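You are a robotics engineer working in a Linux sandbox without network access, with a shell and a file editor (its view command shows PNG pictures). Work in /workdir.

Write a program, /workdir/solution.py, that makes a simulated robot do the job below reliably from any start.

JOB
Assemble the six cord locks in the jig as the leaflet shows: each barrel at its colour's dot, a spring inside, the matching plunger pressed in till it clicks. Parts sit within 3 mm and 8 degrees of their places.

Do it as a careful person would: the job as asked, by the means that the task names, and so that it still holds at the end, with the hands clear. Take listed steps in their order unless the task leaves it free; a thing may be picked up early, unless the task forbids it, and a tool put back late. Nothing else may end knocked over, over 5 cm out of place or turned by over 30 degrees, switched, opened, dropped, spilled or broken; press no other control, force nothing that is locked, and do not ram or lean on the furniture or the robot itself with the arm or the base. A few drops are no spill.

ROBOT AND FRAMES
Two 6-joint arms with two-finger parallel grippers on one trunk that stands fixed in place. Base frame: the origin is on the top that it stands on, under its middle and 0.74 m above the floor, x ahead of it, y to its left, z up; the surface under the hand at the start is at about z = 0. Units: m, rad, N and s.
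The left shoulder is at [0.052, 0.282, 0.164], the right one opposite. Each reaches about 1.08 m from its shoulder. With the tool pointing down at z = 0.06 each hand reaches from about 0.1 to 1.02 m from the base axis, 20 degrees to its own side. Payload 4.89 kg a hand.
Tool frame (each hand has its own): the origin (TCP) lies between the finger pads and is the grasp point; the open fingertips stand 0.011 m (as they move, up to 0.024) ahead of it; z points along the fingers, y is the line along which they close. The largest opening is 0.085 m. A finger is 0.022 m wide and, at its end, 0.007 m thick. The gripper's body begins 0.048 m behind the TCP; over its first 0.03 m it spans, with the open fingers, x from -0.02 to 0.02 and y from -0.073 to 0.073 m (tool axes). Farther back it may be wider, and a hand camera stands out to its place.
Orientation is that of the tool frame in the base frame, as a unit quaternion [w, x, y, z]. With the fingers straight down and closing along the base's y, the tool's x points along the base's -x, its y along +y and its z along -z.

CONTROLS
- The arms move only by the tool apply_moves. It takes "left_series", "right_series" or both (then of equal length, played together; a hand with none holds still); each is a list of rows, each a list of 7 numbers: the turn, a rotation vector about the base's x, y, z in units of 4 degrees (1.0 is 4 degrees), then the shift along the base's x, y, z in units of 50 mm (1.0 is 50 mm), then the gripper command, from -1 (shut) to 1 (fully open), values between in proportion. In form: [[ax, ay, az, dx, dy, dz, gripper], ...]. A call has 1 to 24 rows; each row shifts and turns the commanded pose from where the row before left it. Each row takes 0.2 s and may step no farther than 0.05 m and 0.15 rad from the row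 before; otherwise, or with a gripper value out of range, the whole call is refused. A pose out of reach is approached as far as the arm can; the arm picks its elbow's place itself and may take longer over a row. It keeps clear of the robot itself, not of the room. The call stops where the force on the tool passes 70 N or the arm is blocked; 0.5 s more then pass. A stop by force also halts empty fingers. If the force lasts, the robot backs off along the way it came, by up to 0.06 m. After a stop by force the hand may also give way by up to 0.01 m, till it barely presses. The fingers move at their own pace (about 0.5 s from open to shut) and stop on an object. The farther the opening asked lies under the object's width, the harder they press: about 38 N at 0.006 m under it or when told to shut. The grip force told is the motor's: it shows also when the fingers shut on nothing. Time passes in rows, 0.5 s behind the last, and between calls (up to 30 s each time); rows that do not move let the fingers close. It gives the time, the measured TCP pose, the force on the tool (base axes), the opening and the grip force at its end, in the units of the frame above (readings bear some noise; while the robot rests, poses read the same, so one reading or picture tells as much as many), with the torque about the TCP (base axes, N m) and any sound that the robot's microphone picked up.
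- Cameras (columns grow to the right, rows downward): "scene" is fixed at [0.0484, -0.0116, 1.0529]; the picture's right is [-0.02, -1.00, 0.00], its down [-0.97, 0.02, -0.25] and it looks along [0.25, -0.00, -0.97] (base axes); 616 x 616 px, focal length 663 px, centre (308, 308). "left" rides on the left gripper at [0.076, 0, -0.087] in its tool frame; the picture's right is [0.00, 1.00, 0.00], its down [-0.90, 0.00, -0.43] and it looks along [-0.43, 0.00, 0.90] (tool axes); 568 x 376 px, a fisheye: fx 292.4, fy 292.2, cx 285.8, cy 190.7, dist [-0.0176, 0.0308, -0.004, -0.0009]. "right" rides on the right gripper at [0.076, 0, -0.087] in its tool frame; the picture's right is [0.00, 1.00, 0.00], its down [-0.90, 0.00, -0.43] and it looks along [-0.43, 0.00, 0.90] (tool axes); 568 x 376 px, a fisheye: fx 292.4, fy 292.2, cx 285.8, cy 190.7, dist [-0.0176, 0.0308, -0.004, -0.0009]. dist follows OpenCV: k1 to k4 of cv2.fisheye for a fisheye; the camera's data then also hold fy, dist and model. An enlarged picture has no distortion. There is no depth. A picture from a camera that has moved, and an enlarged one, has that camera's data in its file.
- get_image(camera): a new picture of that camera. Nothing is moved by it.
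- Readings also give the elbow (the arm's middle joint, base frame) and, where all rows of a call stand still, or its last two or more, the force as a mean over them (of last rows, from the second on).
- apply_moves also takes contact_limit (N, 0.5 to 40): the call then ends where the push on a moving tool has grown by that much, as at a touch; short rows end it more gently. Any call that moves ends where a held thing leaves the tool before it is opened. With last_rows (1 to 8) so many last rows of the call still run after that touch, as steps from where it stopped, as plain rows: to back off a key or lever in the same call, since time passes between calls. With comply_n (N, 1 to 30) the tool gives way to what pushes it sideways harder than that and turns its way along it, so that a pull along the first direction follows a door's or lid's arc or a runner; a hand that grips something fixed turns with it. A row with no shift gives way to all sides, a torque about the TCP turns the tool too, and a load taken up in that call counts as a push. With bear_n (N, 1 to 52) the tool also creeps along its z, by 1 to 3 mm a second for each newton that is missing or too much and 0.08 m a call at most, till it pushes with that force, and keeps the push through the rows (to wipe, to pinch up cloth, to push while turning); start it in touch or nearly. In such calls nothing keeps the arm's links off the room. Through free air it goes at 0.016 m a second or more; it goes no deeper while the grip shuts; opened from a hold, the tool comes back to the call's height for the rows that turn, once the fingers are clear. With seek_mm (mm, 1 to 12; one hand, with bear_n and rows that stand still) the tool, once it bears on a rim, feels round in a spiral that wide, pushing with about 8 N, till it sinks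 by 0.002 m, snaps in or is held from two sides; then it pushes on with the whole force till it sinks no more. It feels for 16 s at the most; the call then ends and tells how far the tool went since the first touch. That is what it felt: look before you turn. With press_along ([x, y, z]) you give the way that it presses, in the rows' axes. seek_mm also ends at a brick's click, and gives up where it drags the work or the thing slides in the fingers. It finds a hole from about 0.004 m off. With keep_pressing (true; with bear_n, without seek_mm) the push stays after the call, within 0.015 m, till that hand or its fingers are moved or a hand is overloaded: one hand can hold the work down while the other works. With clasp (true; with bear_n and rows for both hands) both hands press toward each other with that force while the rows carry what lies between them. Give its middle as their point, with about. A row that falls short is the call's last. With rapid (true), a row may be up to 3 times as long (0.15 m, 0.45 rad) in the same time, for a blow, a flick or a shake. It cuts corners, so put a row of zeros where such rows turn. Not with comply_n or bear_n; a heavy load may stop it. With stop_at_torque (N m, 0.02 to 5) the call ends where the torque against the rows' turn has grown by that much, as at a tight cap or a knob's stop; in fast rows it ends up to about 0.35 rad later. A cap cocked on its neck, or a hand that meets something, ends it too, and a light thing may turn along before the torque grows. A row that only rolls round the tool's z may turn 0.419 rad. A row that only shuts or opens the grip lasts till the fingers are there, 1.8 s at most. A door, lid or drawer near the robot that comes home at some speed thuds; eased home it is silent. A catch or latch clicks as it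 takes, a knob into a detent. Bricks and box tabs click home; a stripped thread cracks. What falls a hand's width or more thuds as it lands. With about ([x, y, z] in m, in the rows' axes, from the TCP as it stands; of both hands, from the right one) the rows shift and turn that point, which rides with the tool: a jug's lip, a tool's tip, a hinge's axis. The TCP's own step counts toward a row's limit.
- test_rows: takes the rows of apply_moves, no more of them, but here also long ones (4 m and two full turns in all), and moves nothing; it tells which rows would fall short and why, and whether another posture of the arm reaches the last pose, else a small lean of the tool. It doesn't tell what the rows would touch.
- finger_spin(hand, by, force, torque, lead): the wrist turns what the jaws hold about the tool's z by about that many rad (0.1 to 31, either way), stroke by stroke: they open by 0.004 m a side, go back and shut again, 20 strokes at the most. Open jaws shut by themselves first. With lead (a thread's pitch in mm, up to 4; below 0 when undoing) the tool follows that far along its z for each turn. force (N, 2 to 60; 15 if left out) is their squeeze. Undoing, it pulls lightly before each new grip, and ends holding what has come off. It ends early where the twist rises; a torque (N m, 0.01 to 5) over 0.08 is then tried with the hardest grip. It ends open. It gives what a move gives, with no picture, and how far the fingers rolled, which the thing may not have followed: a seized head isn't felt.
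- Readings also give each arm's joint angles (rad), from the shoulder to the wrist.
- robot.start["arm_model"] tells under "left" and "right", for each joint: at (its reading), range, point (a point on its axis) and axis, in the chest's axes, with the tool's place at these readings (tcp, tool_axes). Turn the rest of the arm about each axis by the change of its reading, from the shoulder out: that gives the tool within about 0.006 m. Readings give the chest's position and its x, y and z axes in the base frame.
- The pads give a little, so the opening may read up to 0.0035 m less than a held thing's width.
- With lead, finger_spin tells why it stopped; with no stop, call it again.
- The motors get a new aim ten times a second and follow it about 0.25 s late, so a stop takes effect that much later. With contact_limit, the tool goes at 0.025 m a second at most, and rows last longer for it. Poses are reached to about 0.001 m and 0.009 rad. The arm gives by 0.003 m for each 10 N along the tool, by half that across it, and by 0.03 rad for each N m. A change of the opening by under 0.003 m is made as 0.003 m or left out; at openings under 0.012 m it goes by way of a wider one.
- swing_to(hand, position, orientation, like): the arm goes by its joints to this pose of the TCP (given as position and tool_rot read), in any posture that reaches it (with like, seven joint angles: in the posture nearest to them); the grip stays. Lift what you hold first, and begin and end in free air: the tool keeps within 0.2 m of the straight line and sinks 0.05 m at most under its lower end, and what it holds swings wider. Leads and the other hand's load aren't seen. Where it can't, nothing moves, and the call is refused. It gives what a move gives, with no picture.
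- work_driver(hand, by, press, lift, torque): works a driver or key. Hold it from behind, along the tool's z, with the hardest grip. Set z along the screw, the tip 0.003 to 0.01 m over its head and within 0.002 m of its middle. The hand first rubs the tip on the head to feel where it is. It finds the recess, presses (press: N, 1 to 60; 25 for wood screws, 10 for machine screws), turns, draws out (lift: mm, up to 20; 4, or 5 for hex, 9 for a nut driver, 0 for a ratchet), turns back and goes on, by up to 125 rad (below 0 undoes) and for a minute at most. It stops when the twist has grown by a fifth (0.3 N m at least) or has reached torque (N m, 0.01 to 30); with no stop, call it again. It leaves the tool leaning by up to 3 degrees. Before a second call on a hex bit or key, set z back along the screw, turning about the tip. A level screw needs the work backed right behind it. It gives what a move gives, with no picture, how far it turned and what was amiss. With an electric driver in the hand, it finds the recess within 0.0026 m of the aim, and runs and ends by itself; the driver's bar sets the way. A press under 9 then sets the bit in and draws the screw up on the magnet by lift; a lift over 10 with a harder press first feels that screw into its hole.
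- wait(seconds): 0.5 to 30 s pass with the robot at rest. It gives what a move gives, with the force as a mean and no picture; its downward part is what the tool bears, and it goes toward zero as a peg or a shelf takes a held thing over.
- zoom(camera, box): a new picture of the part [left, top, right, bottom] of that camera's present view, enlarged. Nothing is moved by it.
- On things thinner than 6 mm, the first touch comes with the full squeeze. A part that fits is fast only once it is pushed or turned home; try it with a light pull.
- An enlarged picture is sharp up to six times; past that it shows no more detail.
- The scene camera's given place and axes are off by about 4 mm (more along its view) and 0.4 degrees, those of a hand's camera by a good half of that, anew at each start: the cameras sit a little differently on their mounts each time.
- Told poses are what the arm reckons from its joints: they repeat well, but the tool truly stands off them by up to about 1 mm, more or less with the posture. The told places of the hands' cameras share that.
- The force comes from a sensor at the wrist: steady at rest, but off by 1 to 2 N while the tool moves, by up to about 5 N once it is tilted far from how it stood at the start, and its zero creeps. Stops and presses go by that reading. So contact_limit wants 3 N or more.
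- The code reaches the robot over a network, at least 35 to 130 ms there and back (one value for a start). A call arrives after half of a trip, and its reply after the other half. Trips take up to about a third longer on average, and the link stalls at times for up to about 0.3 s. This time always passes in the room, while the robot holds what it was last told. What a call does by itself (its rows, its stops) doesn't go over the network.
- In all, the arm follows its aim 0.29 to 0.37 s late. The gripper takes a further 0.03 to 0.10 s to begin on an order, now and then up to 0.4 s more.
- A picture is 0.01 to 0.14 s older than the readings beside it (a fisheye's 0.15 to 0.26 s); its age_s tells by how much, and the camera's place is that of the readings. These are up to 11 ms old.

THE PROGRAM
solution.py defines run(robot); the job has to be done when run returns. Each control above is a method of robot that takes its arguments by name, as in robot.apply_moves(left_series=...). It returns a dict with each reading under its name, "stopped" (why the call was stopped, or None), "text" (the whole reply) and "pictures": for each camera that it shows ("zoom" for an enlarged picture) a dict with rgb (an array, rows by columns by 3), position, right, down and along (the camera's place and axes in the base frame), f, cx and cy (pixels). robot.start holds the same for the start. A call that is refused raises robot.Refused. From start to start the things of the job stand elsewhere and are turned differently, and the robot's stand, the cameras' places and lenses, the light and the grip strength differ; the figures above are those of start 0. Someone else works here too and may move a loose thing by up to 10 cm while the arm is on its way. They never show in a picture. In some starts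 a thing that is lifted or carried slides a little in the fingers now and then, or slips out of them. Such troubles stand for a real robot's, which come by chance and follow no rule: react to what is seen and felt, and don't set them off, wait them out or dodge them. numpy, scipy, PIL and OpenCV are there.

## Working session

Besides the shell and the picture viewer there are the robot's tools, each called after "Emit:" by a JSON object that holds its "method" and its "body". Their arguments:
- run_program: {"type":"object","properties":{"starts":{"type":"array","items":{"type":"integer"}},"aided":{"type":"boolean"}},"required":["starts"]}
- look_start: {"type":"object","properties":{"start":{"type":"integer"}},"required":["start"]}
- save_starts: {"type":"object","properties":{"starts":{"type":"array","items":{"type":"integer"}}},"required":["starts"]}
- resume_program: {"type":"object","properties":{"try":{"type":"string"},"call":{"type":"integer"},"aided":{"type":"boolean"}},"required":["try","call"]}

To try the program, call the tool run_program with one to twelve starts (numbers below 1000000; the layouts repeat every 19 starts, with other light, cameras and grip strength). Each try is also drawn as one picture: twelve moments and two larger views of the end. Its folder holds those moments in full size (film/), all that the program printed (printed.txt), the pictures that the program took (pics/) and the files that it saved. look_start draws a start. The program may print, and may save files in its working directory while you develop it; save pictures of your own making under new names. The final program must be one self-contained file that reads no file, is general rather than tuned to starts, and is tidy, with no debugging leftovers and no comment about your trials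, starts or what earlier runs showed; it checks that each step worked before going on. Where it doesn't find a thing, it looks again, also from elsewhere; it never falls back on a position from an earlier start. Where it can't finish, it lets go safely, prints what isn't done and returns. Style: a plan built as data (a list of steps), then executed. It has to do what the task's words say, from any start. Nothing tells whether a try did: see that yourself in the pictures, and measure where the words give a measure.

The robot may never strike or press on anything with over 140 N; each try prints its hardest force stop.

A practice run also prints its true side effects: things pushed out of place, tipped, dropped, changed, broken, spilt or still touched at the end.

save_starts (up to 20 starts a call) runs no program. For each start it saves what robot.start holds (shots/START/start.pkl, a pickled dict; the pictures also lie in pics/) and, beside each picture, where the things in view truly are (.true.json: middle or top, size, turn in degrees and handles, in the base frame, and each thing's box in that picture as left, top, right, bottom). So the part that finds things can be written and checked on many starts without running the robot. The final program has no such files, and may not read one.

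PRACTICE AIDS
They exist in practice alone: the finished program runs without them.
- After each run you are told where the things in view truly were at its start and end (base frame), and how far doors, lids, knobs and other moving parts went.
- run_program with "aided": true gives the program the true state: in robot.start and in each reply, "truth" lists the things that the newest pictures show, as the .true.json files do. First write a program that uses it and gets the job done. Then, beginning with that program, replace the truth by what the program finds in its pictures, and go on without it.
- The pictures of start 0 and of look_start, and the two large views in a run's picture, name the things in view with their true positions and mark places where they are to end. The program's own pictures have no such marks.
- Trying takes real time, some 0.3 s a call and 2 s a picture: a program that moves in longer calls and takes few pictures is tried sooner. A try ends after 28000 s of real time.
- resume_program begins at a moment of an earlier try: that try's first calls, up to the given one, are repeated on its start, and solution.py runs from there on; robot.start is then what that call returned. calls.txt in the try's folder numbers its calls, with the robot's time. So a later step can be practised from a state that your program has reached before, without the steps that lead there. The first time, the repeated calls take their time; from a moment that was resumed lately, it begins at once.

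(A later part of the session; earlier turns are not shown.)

```bash
cd /workdir && ls && cat build.sh && wc -l src/*.py
```

```text
ba.py
ba15.npy
ba2.py
build.sh
dev_drop.py
dev_log.py
dev_twist.py
dev_x.py
e1.py
ed.py
exp1.py
exp2.py
exp3.py
exp4.py
exp5.py
exp6.py
exp7.py
exp_base.py
explib.py
fing.py
geo.py
grid.py
lib.py
lst.py
mont.py
off.py
parts.py
pics
runs
shots
showlog.sh
solution.py
src
start0
sumlog.sh
survey_prog.py
t1.py
t10.py
t11.py
t12.py
t13.py
t14.py
t15.py
t16.py
t17.py
t18.py
t19.py
t2.py
t20.py
t21.py
t22.py
t23.py
t24.py
t25.py
t26.py
t27.py
t28.py
t29.py
t3.py
t4.py
t5.py
t6.py
t7.py
t8.py
t9.py
t_plan.py
t_survey.py
tables.pkl
v
#!/bin/bash
# build.sh [extra files...]: solution.py = modules + extras
cat src/[a-z]_*.py "$@" > solution.py
cat src/[a-z]_*.py > lib.py
  133 src/a_core.py
  117 src/b_body.py
   72 src/c_camera.py
  138 src/d_motion.py
  158 src/e_fit.py
  124 src/f_parts.py
  264 src/g_table.py
  153 src/h_close.py
  310 src/i_plan.py
  512 src/j_work.py
 1981 total
```

```bash
cd /workdir && cat src/a_core.py src/b_body.py src/c_camera.py src/d_motion.py
```

```text
"""Assembles six cord locks in their jig: barrels, then springs, then plungers.

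The hand cameras survey the table.  Each part is then looked at closely, gripped
in a way that suits both its place and its seat, measured in the fingers, set in
by feel and checked.  Units are m, rad and N; poses are 4x4 matrices.
"""
from collections import Counter, deque
from collections.abc import Callable
from contextlib import suppress
from dataclasses import dataclass, field, replace
from functools import lru_cache, partial
from itertools import combinations, product

import cv2
import numpy as np
from scipy.ndimage import binary_fill_holes, map_coordinates
from scipy.spatial.transform import Rotation

MM = 1e-3
DEG = np.pi / 180
X, Y, Z = np.eye(3)


class Trouble(Exception):
    """A step went wrong in a way that a new attempt may mend."""


# ---------------------------------------------------------------- geometry

def turn(vector):
    return Rotation.from_rotvec(vector).as_matrix()


def rotvec(matrix):
    return Rotation.from_matrix(matrix).as_rotvec()


def pose(place=(0, 0, 0), axes=None):
    out = np.eye(4)
    out[:3, 3] = place
    if axes is not None:
        out[:3, :3] = axes
    return out


def inverse(T):
    return pose(-T[:3, :3].T @ T[:3, 3], T[:3, :3].T)


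def carry(T, points):
    return np.asarray(points) @ T[:3, :3].T + T[:3, 3]


def shifted(T, step):
    return pose(T[:3, 3] + step, T[:3, :3])


def unit(v):
    return v / (np.linalg.norm(v, axis=-1, keepdims=True) + 1e-12)


def cross(a, b):
    return np.array([a[1] * b[2] - a[2] * b[1], a[2] * b[0] - a[0] * b[2], a[0] * b[1] - a[1] * b[0]])


def wrap(angle):
    return (angle + np.pi) % (2 * np.pi) - np.pi


def heading(v):
    return np.arctan2(v[1], v[0])


def apart(a, b):
    """Distance of two places as seen from above."""
    return float(np.hypot(a[0] - b[0], a[1] - b[1]))


def tool_axes(yaw, lean=0.0):
    """Fingers down, camera toward -x at yaw 0.  A positive lean raises the camera's side."""
    return turn(Z * yaw) @ turn(Y * lean) @ np.diag([-1.0, 1.0, -1.0])


@dataclass
class Box:
    """An obstacle: a box with rounded edges."""
    frame: np.ndarray
    half: tuple
    radius: float = 0.0

    def distance(self, points):
        return Crowd([self]).distances(points)[0].reshape(np.shape(points)[:-1])

    def corners(self):
        signs = np.array([[x, y, z] for x in (-1, 1) for y in (-1, 1) for z in (-1, 1)])
        return carry(self.frame, signs * self.half)


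def capsule(a, b, radius):
    a, b = np.asarray(a, float), np.asarray(b, float)
    z = unit(b - a)
    x = unit(cross(z, X if abs(z[0]) < 0.9 else Y))
    return Box(pose((a + b) / 2, np.c_[x, cross(z, x), z]), (radius, radius, np.linalg.norm(b - a) / 2 + radius), radius)


class Crowd:
    """Many boxes, asked all at once."""

    def __init__(self, boxes):
        self.frames = np.array([box.frame for box in boxes])
        self.halves = np.array([box.half for box in boxes])[:, None]
        self.radii = np.array([box.radius for box in boxes])[:, None]

    def distances(self, points, which=slice(None)):
        frames, radii = self.frames[which], self.radii[which]
        q = np.abs((points - frames[:, None, :3, 3]) @ frames[:, :3, :3]) - self.halves[which] + radii[..., None]
        return np.linalg.norm(np.maximum(q, 0), axis=-1) + np.minimum(q.max(-1), 0) - radii

    def clearance(self, balls, far=0.03):
        """The least gap to these balls (rows of x, y, z, radius), capped at far."""
        middle = (balls[:, :3].min(0) + balls[:, :3].max(0)) / 2
        spread = np.max(np.linalg.norm(balls[:, :3] - middle, axis=1) + balls[:, 3])
        near = self.distances(middle)[:, 0] < spread + far
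        return float(np.min(self.distances(balls[:, :3], near) - balls[:, 3], initial=far))


def balls_along(a, b, radius, spacing):
    count = max(2, int(np.ceil(np.linalg.norm(np.subtract(b, a)) / spacing)) + 1)
    return np.c_[np.linspace(a, b, count), np.full(count, radius)]


def carry_balls(T, balls):
    return np.c_[carry(T, balls[:, :3]), balls[:, 3]]


# ---------------------------------------------------------------- the robot's shape

SIDE = {"left": 1, "right": -1}
OTHER = {"left": "right", "right": "left"}
FULL_GAP = 0.085
PAD_HALF, PAD_LENGTH, PAD_THICK, PAD_CORNER = 0.011, 0.03735, 0.0066, 0.0048
UPPER_ARM, FOREARM, ARM_OFFSET, WRIST_LINK, TOOL_LENGTH, SHOULDER_Z = 0.425, 0.392, 0.134, 0.1, 0.242, 0.163
JOINT_RANGE = np.array([[-2.96, 2.96], [-1.65, 1.95], [0.04, 2.86], [-1.15, 4.76], [0.0, 2.96], [-3.05, 3.05]])
MAST = [Box(pose((0, 0, 0.02)), (0.05, 0.05, 0.06), 0.04),
        Box(pose((-0.025, 0, 0.089)), (0.095, 0.026, 0.011)),
        capsule((0, 0, 0.1), (-0.165, 0, 0.85), 0.02),
        Box(pose((-0.12, 0, 0.88)), (0.08, 0.07, 0.07), 0.02)]


def tip(gap):
    """How far the fingertips stand ahead of the TCP at this opening."""
    return np.sqrt(0.0575 ** 2 - (gap / 2 - 0.0057) ** 2) - 0.0331


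def pad_outline(gap):
    """The corners of a pad's face as (x, z) in the tool frame."""
    arc = np.linspace(0, np.pi / 2, 6)
    corner = np.c_[PAD_HALF - PAD_CORNER * (1 - np.cos(arc)), tip(gap) - PAD_CORNER * (1 - np.sin(arc))]
    root = tip(gap) - PAD_LENGTH
    return np.vstack([[[PAD_HALF, root]], corner, corner[::-1] * [-1, 1], [[-PAD_HALF, root]]])


@lru_cache(maxsize=None)
def hand_balls(gap):
    """The gripper and its camera as balls in the tool frame."""
    y, end, outline = gap / 2, tip(gap), pad_outline(gap)
    finger = [balls_along((a[0], face, a[1]), (b[0], face, b[1]), 0, 0.005)
              for a, b in zip(outline, outline[1:]) for face in (y, y + PAD_THICK)]
    for x in (-0.0045, 0.0045):
        finger.append(balls_along((x, y + 0.0095, end - 0.007), (x, y + 0.0095, end - 0.04), 0.0035, 0.005))
    for x in (-0.013, 0, 0.013):
        finger.append(balls_along((x, y + 0.007, end - 0.044), (x, 0.013, -0.064), 0.0075, 0.01))
    for x in (-0.008, 0.008):
        finger.append(balls_along((x, y + 0.025, end - 0.05), (x, 0.056 + 0.09 * gap, -0.076 - 0.2 * gap), 0.008, 0.01))
    finger = np.vstack(finger)
    body = [balls_along((0, -0.022, -0.068), (0, 0.022, -0.068), 0.022, 0.015),
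            balls_along((0, 0, -0.11), (0, 0, -0.15), 0.043, 0.02),
            balls_along((0.082, -0.006, -0.099), (0.082, 0.006, -0.099), 0.019, 0.012),
            balls_along((0.04, 0, -0.12), (0.07, 0, -0.105), 0.009, 0.01),
            balls_along((-0.044, 0, -0.092), (-0.044, 0, -0.11), 0.021, 0.01)]
    return np.vstack([finger, finger * [1, -1, 1, 1], *body])


def arm_base(name):
    return np.array([0.06, 0.42 * SIDE[name], 0])


def arm_posture(name, T):
    """Joint angles and link capsules (from, to, radius) for a tool pose, or None out of reach."""
    side, base = SIDE[name], arm_base(name)
    along = T[:3, 2]
    wrist = T[:3, 3] - TOOL_LENGTH * along
    if apart(wrist, base) < ARM_OFFSET + 0.01:
        return None
    azimuth = heading(wrist - base) + side * np.arcsin(ARM_OFFSET / apart(wrist, base))
    out = np.array([np.cos(azimuth), np.sin(azimuth), 0])
    inward = -side * cross(Z, out)
    link = unit(-side * cross(along, inward))
    hub = base + Z * SHOULDER_Z
    reach = wrist - WRIST_LINK * link - hub
    r, h = reach @ out, reach[2]
    bend = (r * r + h * h - UPPER_ARM ** 2 - FOREARM ** 2) / (2 * UPPER_ARM * FOREARM)
    if abs(bend) > 1:
        return None
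    elbow = np.arccos(bend)
    lift = np.arctan2(r, h) - np.arctan2(FOREARM * np.sin(elbow), UPPER_ARM + FOREARM * bend)
    pitch = lift + elbow - np.arctan2(-link[2], link @ out)
    roll = side * np.arctan2(cross(link, T[:3, 0]) @ along, -link @ T[:3, 0])
    joints = np.array([-side * wrap(azimuth), lift, elbow, wrap(pitch - 1.8) + 1.8,
                       np.arccos(np.clip(along @ inward, -1, 1)), roll])
    knee = hub + UPPER_ARM * (np.sin(lift) * out + np.cos(lift) * Z)
    root = hub + r * out + h * Z
    links = [(base + 0.06 * Z, hub + 0.02 * Z, 0.062),
             (hub + 0.04 * inward, hub + 0.15 * inward, 0.062),
             (hub + 0.138 * inward, knee + 0.138 * inward, 0.052),
             (knee + 0.02 * inward, knee + 0.15 * inward, 0.06),
             (knee + 0.007 * inward, root + 0.007 * inward, 0.042),
             (root - 0.01 * inward, root + 0.12 * inward, 0.042),
             (root + ARM_OFFSET * inward - 0.015 * link, wrist, 0.042),
             (wrist - 0.02 * along, wrist + 0.09 * along, 0.042)]
    return joints, links


def joint_margin(joints):
    return float(min(np.min(joints - JOINT_RANGE[:, 0]), np.min(JOINT_RANGE[:, 1] - joints)))


def body_solids(tools):
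    """Convex solids that cover the mast and the arms' lower links, for these tool poses."""
    globe = unit(np.array([v for v in product((-1, 0, 1), repeat=3) if any(v)], float)) * 1.1
    rim = turn(np.outer(np.arange(16), Z) * np.pi / 8) @ X
    solids = [MAST[1].corners(), np.vstack([0.047 * rim, 0.04 * rim + 0.03 * Z])]
    for name, T in tools.items():
        solids.append(arm_base(name) + np.vstack([0.078 * rim, 0.065 * rim + 0.1 * Z]))
        solids += [np.vstack([a + radius * globe, b + radius * globe]) for a, b, radius in arm_posture(name, T)[1][:4]]
    return solids


def link_balls(links):
    share = np.linspace(0, 1, 9)[:, None]
    return np.vstack([np.c_[a + share * (b - a), np.full(len(share), radius)] for a, b, radius in links])


def link_gap(balls, links):
    """The least gap between balls and links."""
    gaps = []
    for a, b, radius in links:
        share = np.clip((balls[:, :3] - a) @ (b - a) / ((b - a) @ (b - a)), 0, 1)
        gaps.append(np.min(np.linalg.norm(balls[:, :3] - a - share[:, None] * (b - a), axis=1) - balls[:, 3]) - radius)
    return min(gaps)


# ---------------------------------------------------------------- cameras

CAMERA_TILT = np.arctan2(0.4305, 0.9026)
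CAMERA_MOUNT = pose((0.076, 0, -0.087), turn(Y * -CAMERA_TILT) @ np.array([Y, -X, Z]).T)


class View:
    """A picture, the place of the camera that took it, and the hand that carried the camera."""

    def __init__(self, picture, tool, mount, gap, focus=None):
        self.picture, self.tool, self.mount, self.gap = picture, tool, mount, gap
        self.rgb = picture["rgb"]
        self.size = np.array(self.rgb.shape[1::-1])
        self.focal = np.array([picture["f"], picture.get("fy", picture["f"])])
        self.centre = np.array([picture["cx"], picture["cy"]])
        self.warp = None
        if picture.get("model") == "fisheye":
            angle = np.linspace(0, 1.45, 146)
            self.warp = angle, angle * np.polyval([*picture["dist"][::-1], 1], angle ** 2)
        self.frame = tool @ mount
        self.eye = self.frame[:3, 3]
        self.focus = self.at_height(self.size / 2, 0) if focus is None else focus
        self.body, self.layers = [], {}

    def project(self, points):
        p = (np.asarray(points) - self.eye) @ self.frame[:3, :3]
        if self.warp is None:
            return self.centre + self.focal * p[..., :2] / np.maximum(p[..., 2:], 1e-3)
        side = np.linalg.norm(p[..., :2], axis=-1, keepdims=True) + 1e-12
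        return self.centre + self.focal * p[..., :2] / side * np.interp(np.arctan2(side, p[..., 2:]), *self.warp)

    def rays(self, pixels):
        p = (np.asarray(pixels, float) - self.centre) / self.focal
        ahead = np.ones_like(p[..., :1])
        if self.warp is not None:
            side = np.linalg.norm(p, axis=-1, keepdims=True) + 1e-12
            angle = np.interp(side, *self.warp[::-1])
            p, ahead = p / side * np.sin(angle), np.cos(angle)
        return unit(np.concatenate([p, ahead], -1)) @ self.frame[:3, :3].T

    def at_height(self, pixels, z):
        """Where the rays through these pixels come down to the height z."""
        rays = self.rays(pixels)
        return self.eye + rays * (z - self.eye[2]) / np.minimum(rays[..., 2:], -1e-3)

    def scale(self, point):
        """Pixels per metre at this point."""
        across = unit(cross(self.frame[:3, 1], point - self.eye))
        return float(np.linalg.norm(self.project(point + MM * across) - self.project(point))) / MM

    def shows(self, pixels, margin=0):
        return np.all((pixels >= margin) & (pixels <= self.size - 1 - margin), axis=-1)

    def mask(self, solids, grow=0):
        """The pixels that these convex solids (arrays of corners) cover."""
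        out = np.zeros(self.rgb.shape[:2], np.uint8)
        for solid in solids:
            ahead = solid[(solid - self.eye) @ self.frame[:3, 2] > 0.01]
            if len(ahead) > 2:
                hull = cv2.convexHull(np.clip(self.project(ahead), -2e4, 2e4).astype(np.float32))
                cv2.fillConvexPoly(out, np.round(hull * 8).astype(np.int32), 1, cv2.LINE_8, 3)
        if grow:
            out = cv2.dilate(out, cv2.getStructuringElement(cv2.MORPH_ELLIPSE, (2 * grow + 1,) * 2))
        return out

    def sample(self, image, pixels):
        where = [pixels[..., 1], pixels[..., 0]]
        if image.ndim == 2:
            return map_coordinates(image, where, order=1, mode="nearest", output=np.float32)
        return np.stack([self.sample(image[..., k], pixels) for k in range(image.shape[2])], -1)


# ---------------------------------------------------------------- moving the hands

ROW_SHIFT, ROW_TURN, MOST_ROWS = 0.05, 4 * DEG, 24
STRIDE, SWIVEL = 0.04, 0.14


def split_yaw(axes):
    """A tool orientation as a yaw and the tilt (a rotation vector) that is left."""
    yaw = heading(axes[:, 1]) - np.pi / 2
    return yaw, rotvec(turn(Z * -yaw) @ axes @ tool_axes(0).T)


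def line(a, b, laps=0, stride=STRIDE):
    """Poses from a (left out) to b, a row apart; the yaw goes so many laps the long way round."""
    (yaw, tilt), (end_yaw, end_tilt) = split_yaw(a[:3, :3]), split_yaw(b[:3, :3])
    spin = wrap(end_yaw - yaw) + 2 * np.pi * laps
    step = b[:3, 3] - a[:3, 3]
    count = int(max(np.linalg.norm(step) / stride, np.hypot(spin, np.linalg.norm(end_tilt - tilt)) / SWIVEL)) + 1
    return [pose(a[:3, 3] + s * step, turn(Z * (yaw + s * spin)) @ turn(tilt + s * (end_tilt - tilt)) @ tool_axes(0))
            for s in np.arange(1, count + 1) / count]


class Hand:
    """One arm with its gripper and camera.  It reports where it is when a snap is heard."""

    def __init__(self, robot, name, readings, report_snap):
        self.robot, self.name, self.readings, self.report_snap = robot, name, readings, report_snap
        self.lens = robot.start["pictures"][name]
        self.mount, self.mount_share, self.gains = CAMERA_MOUNT, 0.0, np.ones(3, np.float32)
        self.aim = self.pose
        self.asked = FULL_GAP
        self.rested = True
        self.adrift = False     # after a push, the commanded pose is not known till the next free move

    def read(self, what):
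        return self.readings[f"{self.name}_{what}"]

    @property
    def pose(self):
        w, *xyz = self.read("tool_rot")
        return pose(self.read("position"), Rotation.from_quat([*xyz, w]).as_matrix())

    @property
    def gap(self):
        return self.read("finger_gap")

    def take_in(self, reply):
        self.readings.update(reply)
        if "snap" in str(reply.get("heard")):
            self.report_snap(self.read("position"))
        return reply["stopped"]

    def send(self, rows, **options):
        """Plays the rows; returns why they were stopped, if they were."""
        grip = float(np.clip(2 * self.asked / FULL_GAP - 1, -1, 1))
        series = [[*map(float, row), grip] for row in rows]
        self.rested = False
        return self.take_in(self.robot.apply_moves(**{f"{self.name}_series": series}, **options))

    def follow(self, poses, **options):
        """Goes through the poses, or as far as it gets; returns why it was stopped, if it was."""
        for first in range(0, len(poses), MOST_ROWS):
            rows, aim = [], self.aim
            for T in poses[first:first + MOST_ROWS]:
                # The robot takes three decimals; what is rounded off goes into the next row.
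                row = np.round([*rotvec(T[:3, :3] @ aim[:3, :3].T) / ROW_TURN, *(T[:3, 3] - aim[:3, 3]) / ROW_SHIFT], 3)
                aim = pose(aim[:3, 3] + row[3:] * ROW_SHIFT, turn(row[:3] * ROW_TURN) @ aim[:3, :3])
                rows.append(row)
            stopped = self.send(rows, **options)
            if stopped or self.adrift or not self.is_at(aim):
                self.rest()
            astray = stopped or not self.is_at(aim)
            if astray and not stopped and not self.adrift: DEBUG(f'SHORT {self.name} aim {aim[:3, 3] * 1000} {DESC(aim)} is {self.pose[:3, 3] * 1000} {DESC(self.pose)} J {np.round(self.read("joint angles"), 2).tolist()}')
            self.aim = self.pose if astray or self.adrift else aim
            self.adrift = "contact_limit" in options and bool(stopped or self.adrift)
            if astray:
                return stopped

    def is_at(self, T):
        error = inverse(T) @ self.pose
        return np.linalg.norm(error[:3, 3]) < 3 * MM and np.linalg.norm(rotvec(error[:3, :3])) < 2 * DEG

    def move(self, T, stride=STRIDE, **options):
        return self.follow(line(self.aim, T, stride=stride), **options)

    def bear(self, force, rows, twist=0.0, **options):
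        """Pushes straight down with this force while it twists."""
        self.send([[0, 0, twist / rows / ROW_TURN, 0, 0, 0]] * rows, bear_n=force, press_along=[0, 0, -1], **options)
        self.aim, self.adrift = self.pose, True

    def grip(self, gap):
        if gap != self.asked:
            self.asked = gap
            self.send([[0] * 6])

    def rest(self):
        if not self.rested:
            self.take_in(self.robot.wait(seconds=0.5))
            self.rested = True

    def blind_view(self, tool=None):
        """What the camera would cover from this pose, without a picture taken."""
        return View(self.lens, self.pose if tool is None else tool, self.mount, self.gap)

    def look(self, points=None):
        """A picture: the whole of it, or enlarged to hold these points."""
        self.rest()
        if points is None:
            picture = self.robot.get_image(camera=self.name)["pictures"][self.name]
        else:
            view = self.blind_view()
            pixels = view.project(points)
            half = np.clip(np.ptp(pixels, axis=0).max() / 2, view.size[0] / 12, view.size[1] / 2 - 1)
            middle = np.clip((pixels.min(0) + pixels.max(0)) / 2, half, view.size - half)
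            box = [int(v) for v in (*(middle - half), *(middle + half))]
            picture = self.robot.zoom(camera=self.name, box=box)["pictures"]["zoom"]
        told = Rotation.from_matrix(np.c_[picture["right"], picture["down"], picture["along"]]).as_matrix()
        tool = pose(self.read("position"), told @ CAMERA_MOUNT[:3, :3].T)
        drift = inverse(self.aim) @ tool
        self.aim = self.aim @ pose(drift[:3, 3] / 2, turn(rotvec(drift[:3, :3]) / 2))
        picture = dict(picture, rgb=picture["rgb"] * self.gains)
        return View(picture, tool, self.mount, self.gap, None if points is None else np.mean(points, 0))


def viewpoint(point, yaw, slant, distance):
    """The tool pose whose camera sees the point clear of the fingers, this far off the plumb line."""
    off_axis = 13 * DEG
    axes = tool_axes(yaw, off_axis - slant)
    sight = axes @ [-np.sin(off_axis), 0, np.cos(off_axis)]
    return pose(point - distance * sight - axes @ CAMERA_MOUNT[:3, 3], axes)


def park_pose(name, inward=0.0):
    """High above the table, the shoulder turned inward by this angle."""
    azimuth = -SIDE[name] * inward
    return pose(arm_base(name) + turn(Z * azimuth) @ [0.32, -SIDE[name] * ARM_OFFSET, 0.58], tool_axes(azimuth))
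```

```bash
cd /workdir && cat src/e_fit.py src/f_parts.py
```

```text
# ---------------------------------------------------------------- fitting outlines to pictures

COLOURS = ("red", "blue", "yellow")
TABLE_TINT = np.array([1.0, 1.0, 0.91])


def smooth(image, sigma):
    return cv2.GaussianBlur(image, (0, 0), sigma)


def disc(radius):
    return cv2.getStructuringElement(cv2.MORPH_ELLIPSE, (2 * int(round(radius)) + 1,) * 2)


def white_balance(view):
    """The gains that undo a camera's colour cast, from a view of the table."""
    pixels = view.project(np.array(list(product(np.arange(0.15, 0.45, 0.01), np.arange(-0.6, 0.6, 0.01), [0]))))
    rgb = view.sample(view.rgb, pixels[view.shows(pixels)]) + 1
    gains = TABLE_TINT / np.median(rgb / rgb[:, 1:2], 0)
    return gains / gains.mean()


def stuff(view, name):
    """How much each pixel looks like this material: from 0 (not at all) to 1."""
    if name not in view.layers:
        rgb = smooth(view.rgb, 0.8)
        total = rgb.sum(-1) + 12
        warm, cool = (rgb[..., 0] - rgb[..., 1]) / total, (rgb[..., 2] - rgb[..., 1]) / total
        if name == "dark":
            score = np.log(700 / total) / 2.5
        else:
            score = {"red": (warm - abs(cool) - 0.04) / 0.18,
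                     "blue": (cool - 0.04) / 0.14,
                     "yellow": (-cool - 0.9 * abs(warm - 0.03) - 0.06) / 0.09,
                     "wood": np.minimum((warm - 0.02) / 0.045, (0.08 - abs(warm + cool)) / 0.04)}[name]
        if name in COLOURS:
            solid = score > 0.5
            score = score + (binary_fill_holes(solid) & ~solid) * 9
        view.layers[name] = np.clip(score, 0, 1).astype(np.float32)
    return view.layers[name]


def outline(view, solids, count):
    """Points along the outline of joined convex solids, and their outward normals in the picture."""
    hulls = []
    for solid in solids:
        pixels = view.project(solid)
        order = cv2.convexHull(pixels.astype(np.float32), returnPoints=False)[:, 0]
        edges = np.roll(pixels[order], -1, 0) - pixels[order]
        hulls.append((solid[order], pixels[order], edges, unit(edges[:, ::-1] * [1, -1])))
    spacing = sum(np.linalg.norm(hull[2], axis=1).sum() for hull in hulls) / count
    points, normals = [], []
    for hull in hulls:
        corners, _, edges, outward = hull
        run = np.r_[0, np.cumsum(np.linalg.norm(edges, axis=1))]
        place = np.interp(np.arange(spacing / 2, run[-1], spacing), run, np.arange(len(run)))
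        edge = place.astype(int)
        on_edge = corners[edge] + (place - edge)[:, None] * (corners[(edge + 1) % len(corners)] - corners[edge])
        free = np.ones(len(edge), bool)
        for other in hulls:
            if other is not hull:
                free &= (view.project(on_edge) @ other[3].T - np.sum(other[1] * other[3], 1)).max(1) > 0.5
        points.append(on_edge[free])
        normals.append(outward[edge][free])
    return np.vstack(points), np.vstack(normals)


def find_edges(view, score, pixels, normals, reach):
    """Along each normal: how far out the score falls most steeply, and by how much."""
    step = max(1.0, reach / 12)
    offsets = np.arange(-int(reach / step) - 3, int(reach / step) + 4) * step
    profile = view.sample(score, pixels[:, None] + offsets[:, None] * normals[:, None])
    fall = (profile[:, :-4] + profile[:, 1:-3] - profile[:, 3:-1] - profile[:, 4:]) / 2
    offsets = offsets[2:-2]
    best = 1 + np.argmax((fall * (1 - 0.5 * (offsets / reach) ** 2))[:, 1:-1], axis=1)
    before, peak, after = (fall[np.arange(len(best)), best + k] for k in (-1, 0, 1))
    between = np.clip((before - after) / np.minimum(2 * (before - 2 * peak + after), -1e-6), -0.5, 0.5)
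    return offsets[best] + between * step, peak


@dataclass
class Sight:
    """Convex solids (in a thing's own frame) that a view should show where the score is high."""
    view: View
    solids: list
    score: np.ndarray
    hidden: np.ndarray = None


def fit(T, sights, freedom, axes=None, reach=4 * MM):
    """Moves a thing till its outlines lie on the pictures' edges.

    The freedom is how far it may be off T: three shifts and three turns along the axes.
    Returns its pose and the share of its visible outline that met an edge.
    """
    axes = np.eye(3) if axes is None else axes
    freedom, change, share = np.maximum(freedom, 1e-7), np.zeros(6), 0.0
    start = T
    for part in (1, 1, 0.7, 0.5, 0.35, 0.25, 0, 0, 0):
        lhs, rhs, met = np.diag(freedom ** -2.0), -change / freedom ** 2, []
        for sight in sights:
            view, scale = sight.view, sight.view.scale(T[:3, 3])
            points, normals = outline(view, [carry(T, solid) for solid in sight.solids], 120)
            pixels = view.project(points)
            seen = view.shows(pixels, 4)
            if sight.hidden is not None:
                seen &= view.sample(sight.hidden, pixels) < 0.01
            if seen.sum() < 6:
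                continue
            points, normals, pixels = points[seen], normals[seen], pixels[seen]
            blur = max(0.7, 0.15 * MM * scale)
            span = max(part * reach * scale, 4 * blur)
            miss, fall = find_edges(view, sight.score, pixels, normals, span)
            push = np.stack([np.sum((view.project(points + 1e-4 * axis) - pixels) * normals, 1) for axis in axes.T], 1) / 1e-4
            jacobian = np.c_[push, np.cross((points - T[:3, 3]) @ axes, push)]
            weight = np.clip(fall / 0.15 - 0.3, 0, 1) / (1 + (3 * miss / span) ** 2) / (6 * blur ** 2)
            # Blur makes a whole outline seem a little wider or narrower; that says nothing of its distance.
            swell = weight / (weight.sum() + (0.3 * MM * scale) ** -2)
            lhs += jacobian.T @ (weight[:, None] * (jacobian - swell @ jacobian))
            rhs += jacobian.T @ (weight * (miss - swell @ miss))
            met.append((fall > 0.08) & (abs(miss - swell @ miss) < 2.2 * blur))
        if not met:
            return T, 0.0
        share = float(np.concatenate(met).mean())
        change += np.linalg.solve(lhs, rhs)
        T = pose(start[:3, 3] + axes @ change[:3], turn(axes @ change[3:]) @ start[:3, :3])
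    return T, share


def pad_solids(gap):
    return [np.array([(x, side * y, z) for x, z in pad_outline(gap) for y in (gap / 2, gap / 2 + PAD_THICK)])
            for side in (1, -1)]


def finger_solids(gap):
    """Roughly what the fingers hide from their own camera, in the tool frame."""
    end, y = tip(gap), gap / 2
    finger = [[(x, y + dy, z) for x in (-0.012, 0.012) for dy in (0, 0.015) for z in (end, end - 0.04)],
              [(x, side, z) for x in (-0.021, 0.021) for side, z in
               ((y, end - 0.038), (y + 0.035, end - 0.038), (0.075, -0.065), (0.0, -0.065))]]
    return [np.array(solid) * [1, side, 1] for solid in finger for side in (1, -1)]


def behind_fingers(view, grow=4):
    return view.mask([carry(view.tool, solid) for solid in finger_solids(view.gap)], grow)


def measure_mount(view):
    """The camera's true place on the hand, from where it sees the open finger pads; and the fit's share."""
    end, y = tip(view.gap), view.gap / 2
    backs = [np.array([(x, side * (y + dy), z) for x in (-0.004, 0.014) for dy in (0.0045, 0.03) for z in (end - 0.004, end - 0.05)])
             for side in (1, -1)]
    hidden = view.mask([carry(view.tool, back) for back in backs])
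    sight = Sight(view, pad_solids(view.gap), stuff(view, "dark"), hidden)
    T, share = fit(view.tool, [sight], [6 * MM] * 3 + [0] * 3, view.tool[:3, :3], reach=9 * MM)
    return inverse(T) @ view.tool @ view.mount, share


# ---------------------------------------------------------------- the parts

def oval(long, short, *heights, power=2.5):
    """The corners of an upright oval prism; sizes in mm."""
    angle = np.linspace(0, 2 * np.pi, 32, endpoint=False)
    ring = np.c_[np.cos(angle), np.sin(angle)]
    ring = np.sign(ring) * abs(ring) ** (2 / power) * [long / 2, short / 2]
    return np.vstack([np.c_[ring, np.full(len(ring), z)] for z in heights]) * MM


def tipped(angle, roll=0):
    """A part with its top tipped toward +x by this many degrees, after a roll about its axis."""
    return turn(Y * angle * DEG) @ turn(Z * roll * DEG)


@dataclass(eq=False)
class Kind:
    """A sort of part.  In its own frame z points up as assembled and x along the oval's length."""
    name: str
    solids: list
    half: np.ndarray
    rests: list         # the ways in which it can rest on a flat top
    racked: float       # the height of its middle in its tray or rack
    seated: float       # and in the jig
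    handle: tuple       # the stretch of its axis that the pads should hold
    drops: tuple        # how far above its seat it may be let go
    mouth: float        # the height of the rim that it goes through

    def height(self, axes):
        """How high its middle lies over what it rests on."""
        return -np.min(np.vstack(self.solids) @ axes[2])


BARREL = Kind("barrel", [oval(19.9, 14.9, -13.2, 13.4)], np.array([10, 7.5, 13.5]) * MM,
              [tipped(0), tipped(90, 90), tipped(90)], racked=17.5 * MM, seated=25.5 * MM,
              handle=(2 * MM, 13 * MM), drops=(0,), mouth=22 * MM)
SPRING = Kind("spring", [oval(8, 8, -8, 8, power=2)], np.array([4, 4, 8]) * MM,
              [tipped(0), tipped(90, 90)], racked=17 * MM, seated=22 * MM,
              handle=(3.5 * MM, 8 * MM), drops=(15.5 * MM, 17 * MM, 18.5 * MM), mouth=39 * MM)
PLUNGER = Kind("plunger", [np.vstack([oval(18.5, 13.5, 11.5), oval(19.9, 14.9, 10.8, 3.5)]),
                           np.vstack([oval(14.5, 9.4, 3.5, -10.2), oval(12, 7, -11.5)])], np.array([10, 7.5, 11.5]) * MM,
               [tipped(80, 90), tipped(78), tipped(180), tipped(0)], racked=16.5 * MM, seated=41.5 * MM,
               handle=(3.5 * MM, 11 * MM), drops=(1 * MM, 2.5 * MM), mouth=39 * MM)
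KINDS = (BARREL, SPRING, PLUNGER)


@dataclass(eq=False)
class Part:
    """A part and its pose.  It shows only above its floor; a sure one needs no closer look."""
    kind: Kind
    colour: str
    pose: np.ndarray
    floor: float = 0.0
    sure: bool = False
    quality: float = 0.0

    @property
    def place(self):
        return self.pose[:3, 3]

    @property
    def upright(self):
        return self.pose[2, 2] > 0.95

    def solids(self):
        """What shows of it, in the base frame.  Of a lying spring that is only its gleaming crest."""
        size = [0.6, 0.6, 1] if self.kind is SPRING and not self.upright else 1
        return [np.maximum(carry(self.pose, solid * size), [-9, -9, self.floor]) for solid in self.kind.solids]

    def box(self):
        return Box(self.pose, self.kind.half, 0.4 * self.kind.half.min())

    def sight(self, view, score, hidden=None):
        return Sight(view, [carry(inverse(self.pose), solid) for solid in self.solids()], score, hidden)

    def __str__(self):
        return f"{self.colour} {self.kind.name}"


def wire(view, grey):
    """How much each pixel looks like a spring: curly and, off grey things, bluer than its ground."""
    mm = MM * view.scale(view.focus)
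    rgb = view.rgb
    light = np.log(rgb.sum(-1) + 60)
    down, across = np.gradient((smooth(light, max(0.8, 0.15 * mm)) - smooth(light, max(1.6, 0.4 * mm))) * max(1, 0.2 * mm))
    a, b, c = (smooth(square, mm) for square in (across * across, across * down, down * down))
    curly = np.sqrt(np.maximum((a + c) / 2 - np.hypot((a - c) / 2, b), 0))
    curly -= 1.5 * np.median(curly)
    rgb = smooth(rgb, max(1.0, 0.25 * mm))
    cool = (rgb[..., 2] - rgb[..., :2].mean(-1)) / (rgb.sum(-1) + 12)
    bluer = cool - cv2.morphologyEx(smooth(cool, mm), cv2.MORPH_OPEN, np.ones((int(13 * mm) | 1,) * 2))
    steel = np.min([(bluer - 0.002) / 0.008, (cool + 0.1) / 0.04, (curly - 0.002) / 0.005], 0)
    steel = cv2.morphologyEx(np.clip(steel, 0, 1), cv2.MORPH_CLOSE, disc(2.5 * mm))
    coil = np.clip((curly - 0.005) / 0.015, 0, 1) * (mm > 3)
    return np.where(grey, cv2.morphologyEx(coil, cv2.MORPH_OPEN, disc(2 * mm)), steel) if grey.any() else steel


def match(view, score, hidden, guesses, reach):
    """Slides each guessed part over the score, up to reach.  Returns the one that explains most of it."""
    scale = view.scale(guesses[0].place)
    shrink = min(1.0, 2000 / scale)
    slide, half = int(reach * scale * shrink), int(0.02 * scale * shrink)

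    def crop(image, middle):
        to_crop = np.c_[np.eye(2) * shrink, slide + half - middle * shrink]
        return cv2.warpAffine(image, to_crop, (2 * (slide + half) + 1,) * 2)

    middle = view.project(guesses[0].place)
    gain = crop(((2 * score - 1) * (hidden == 0)).astype(np.float32), middle)
    best = (-np.inf,)
    for guess in guesses:
        stamp = np.zeros((2 * half + 1,) * 2, np.uint8)
        own = view.project(guess.place)
        for solid in guess.solids():
            hull = cv2.convexHull(((view.project(solid) - own) * shrink + half).astype(np.float32))
            cv2.fillConvexPoly(stamp, np.round(hull * 8).astype(np.int32), 1, cv2.LINE_8, 3)
        _, top, _, at = cv2.minMaxLoc(cv2.matchTemplate(gain, stamp.astype(np.float32), cv2.TM_CCORR))
        top *= 1 if guess.sure else 0.85
        if top > best[0]:
            best = top, guess, middle + (np.array(at) - slide) / shrink, top / max(1, stamp.sum())
    _, guess, pixel, quality = best
    return replace(guess, pose=pose(view.at_height(pixel, guess.place[2]), guess.pose[:3, :3]), quality=quality)
```

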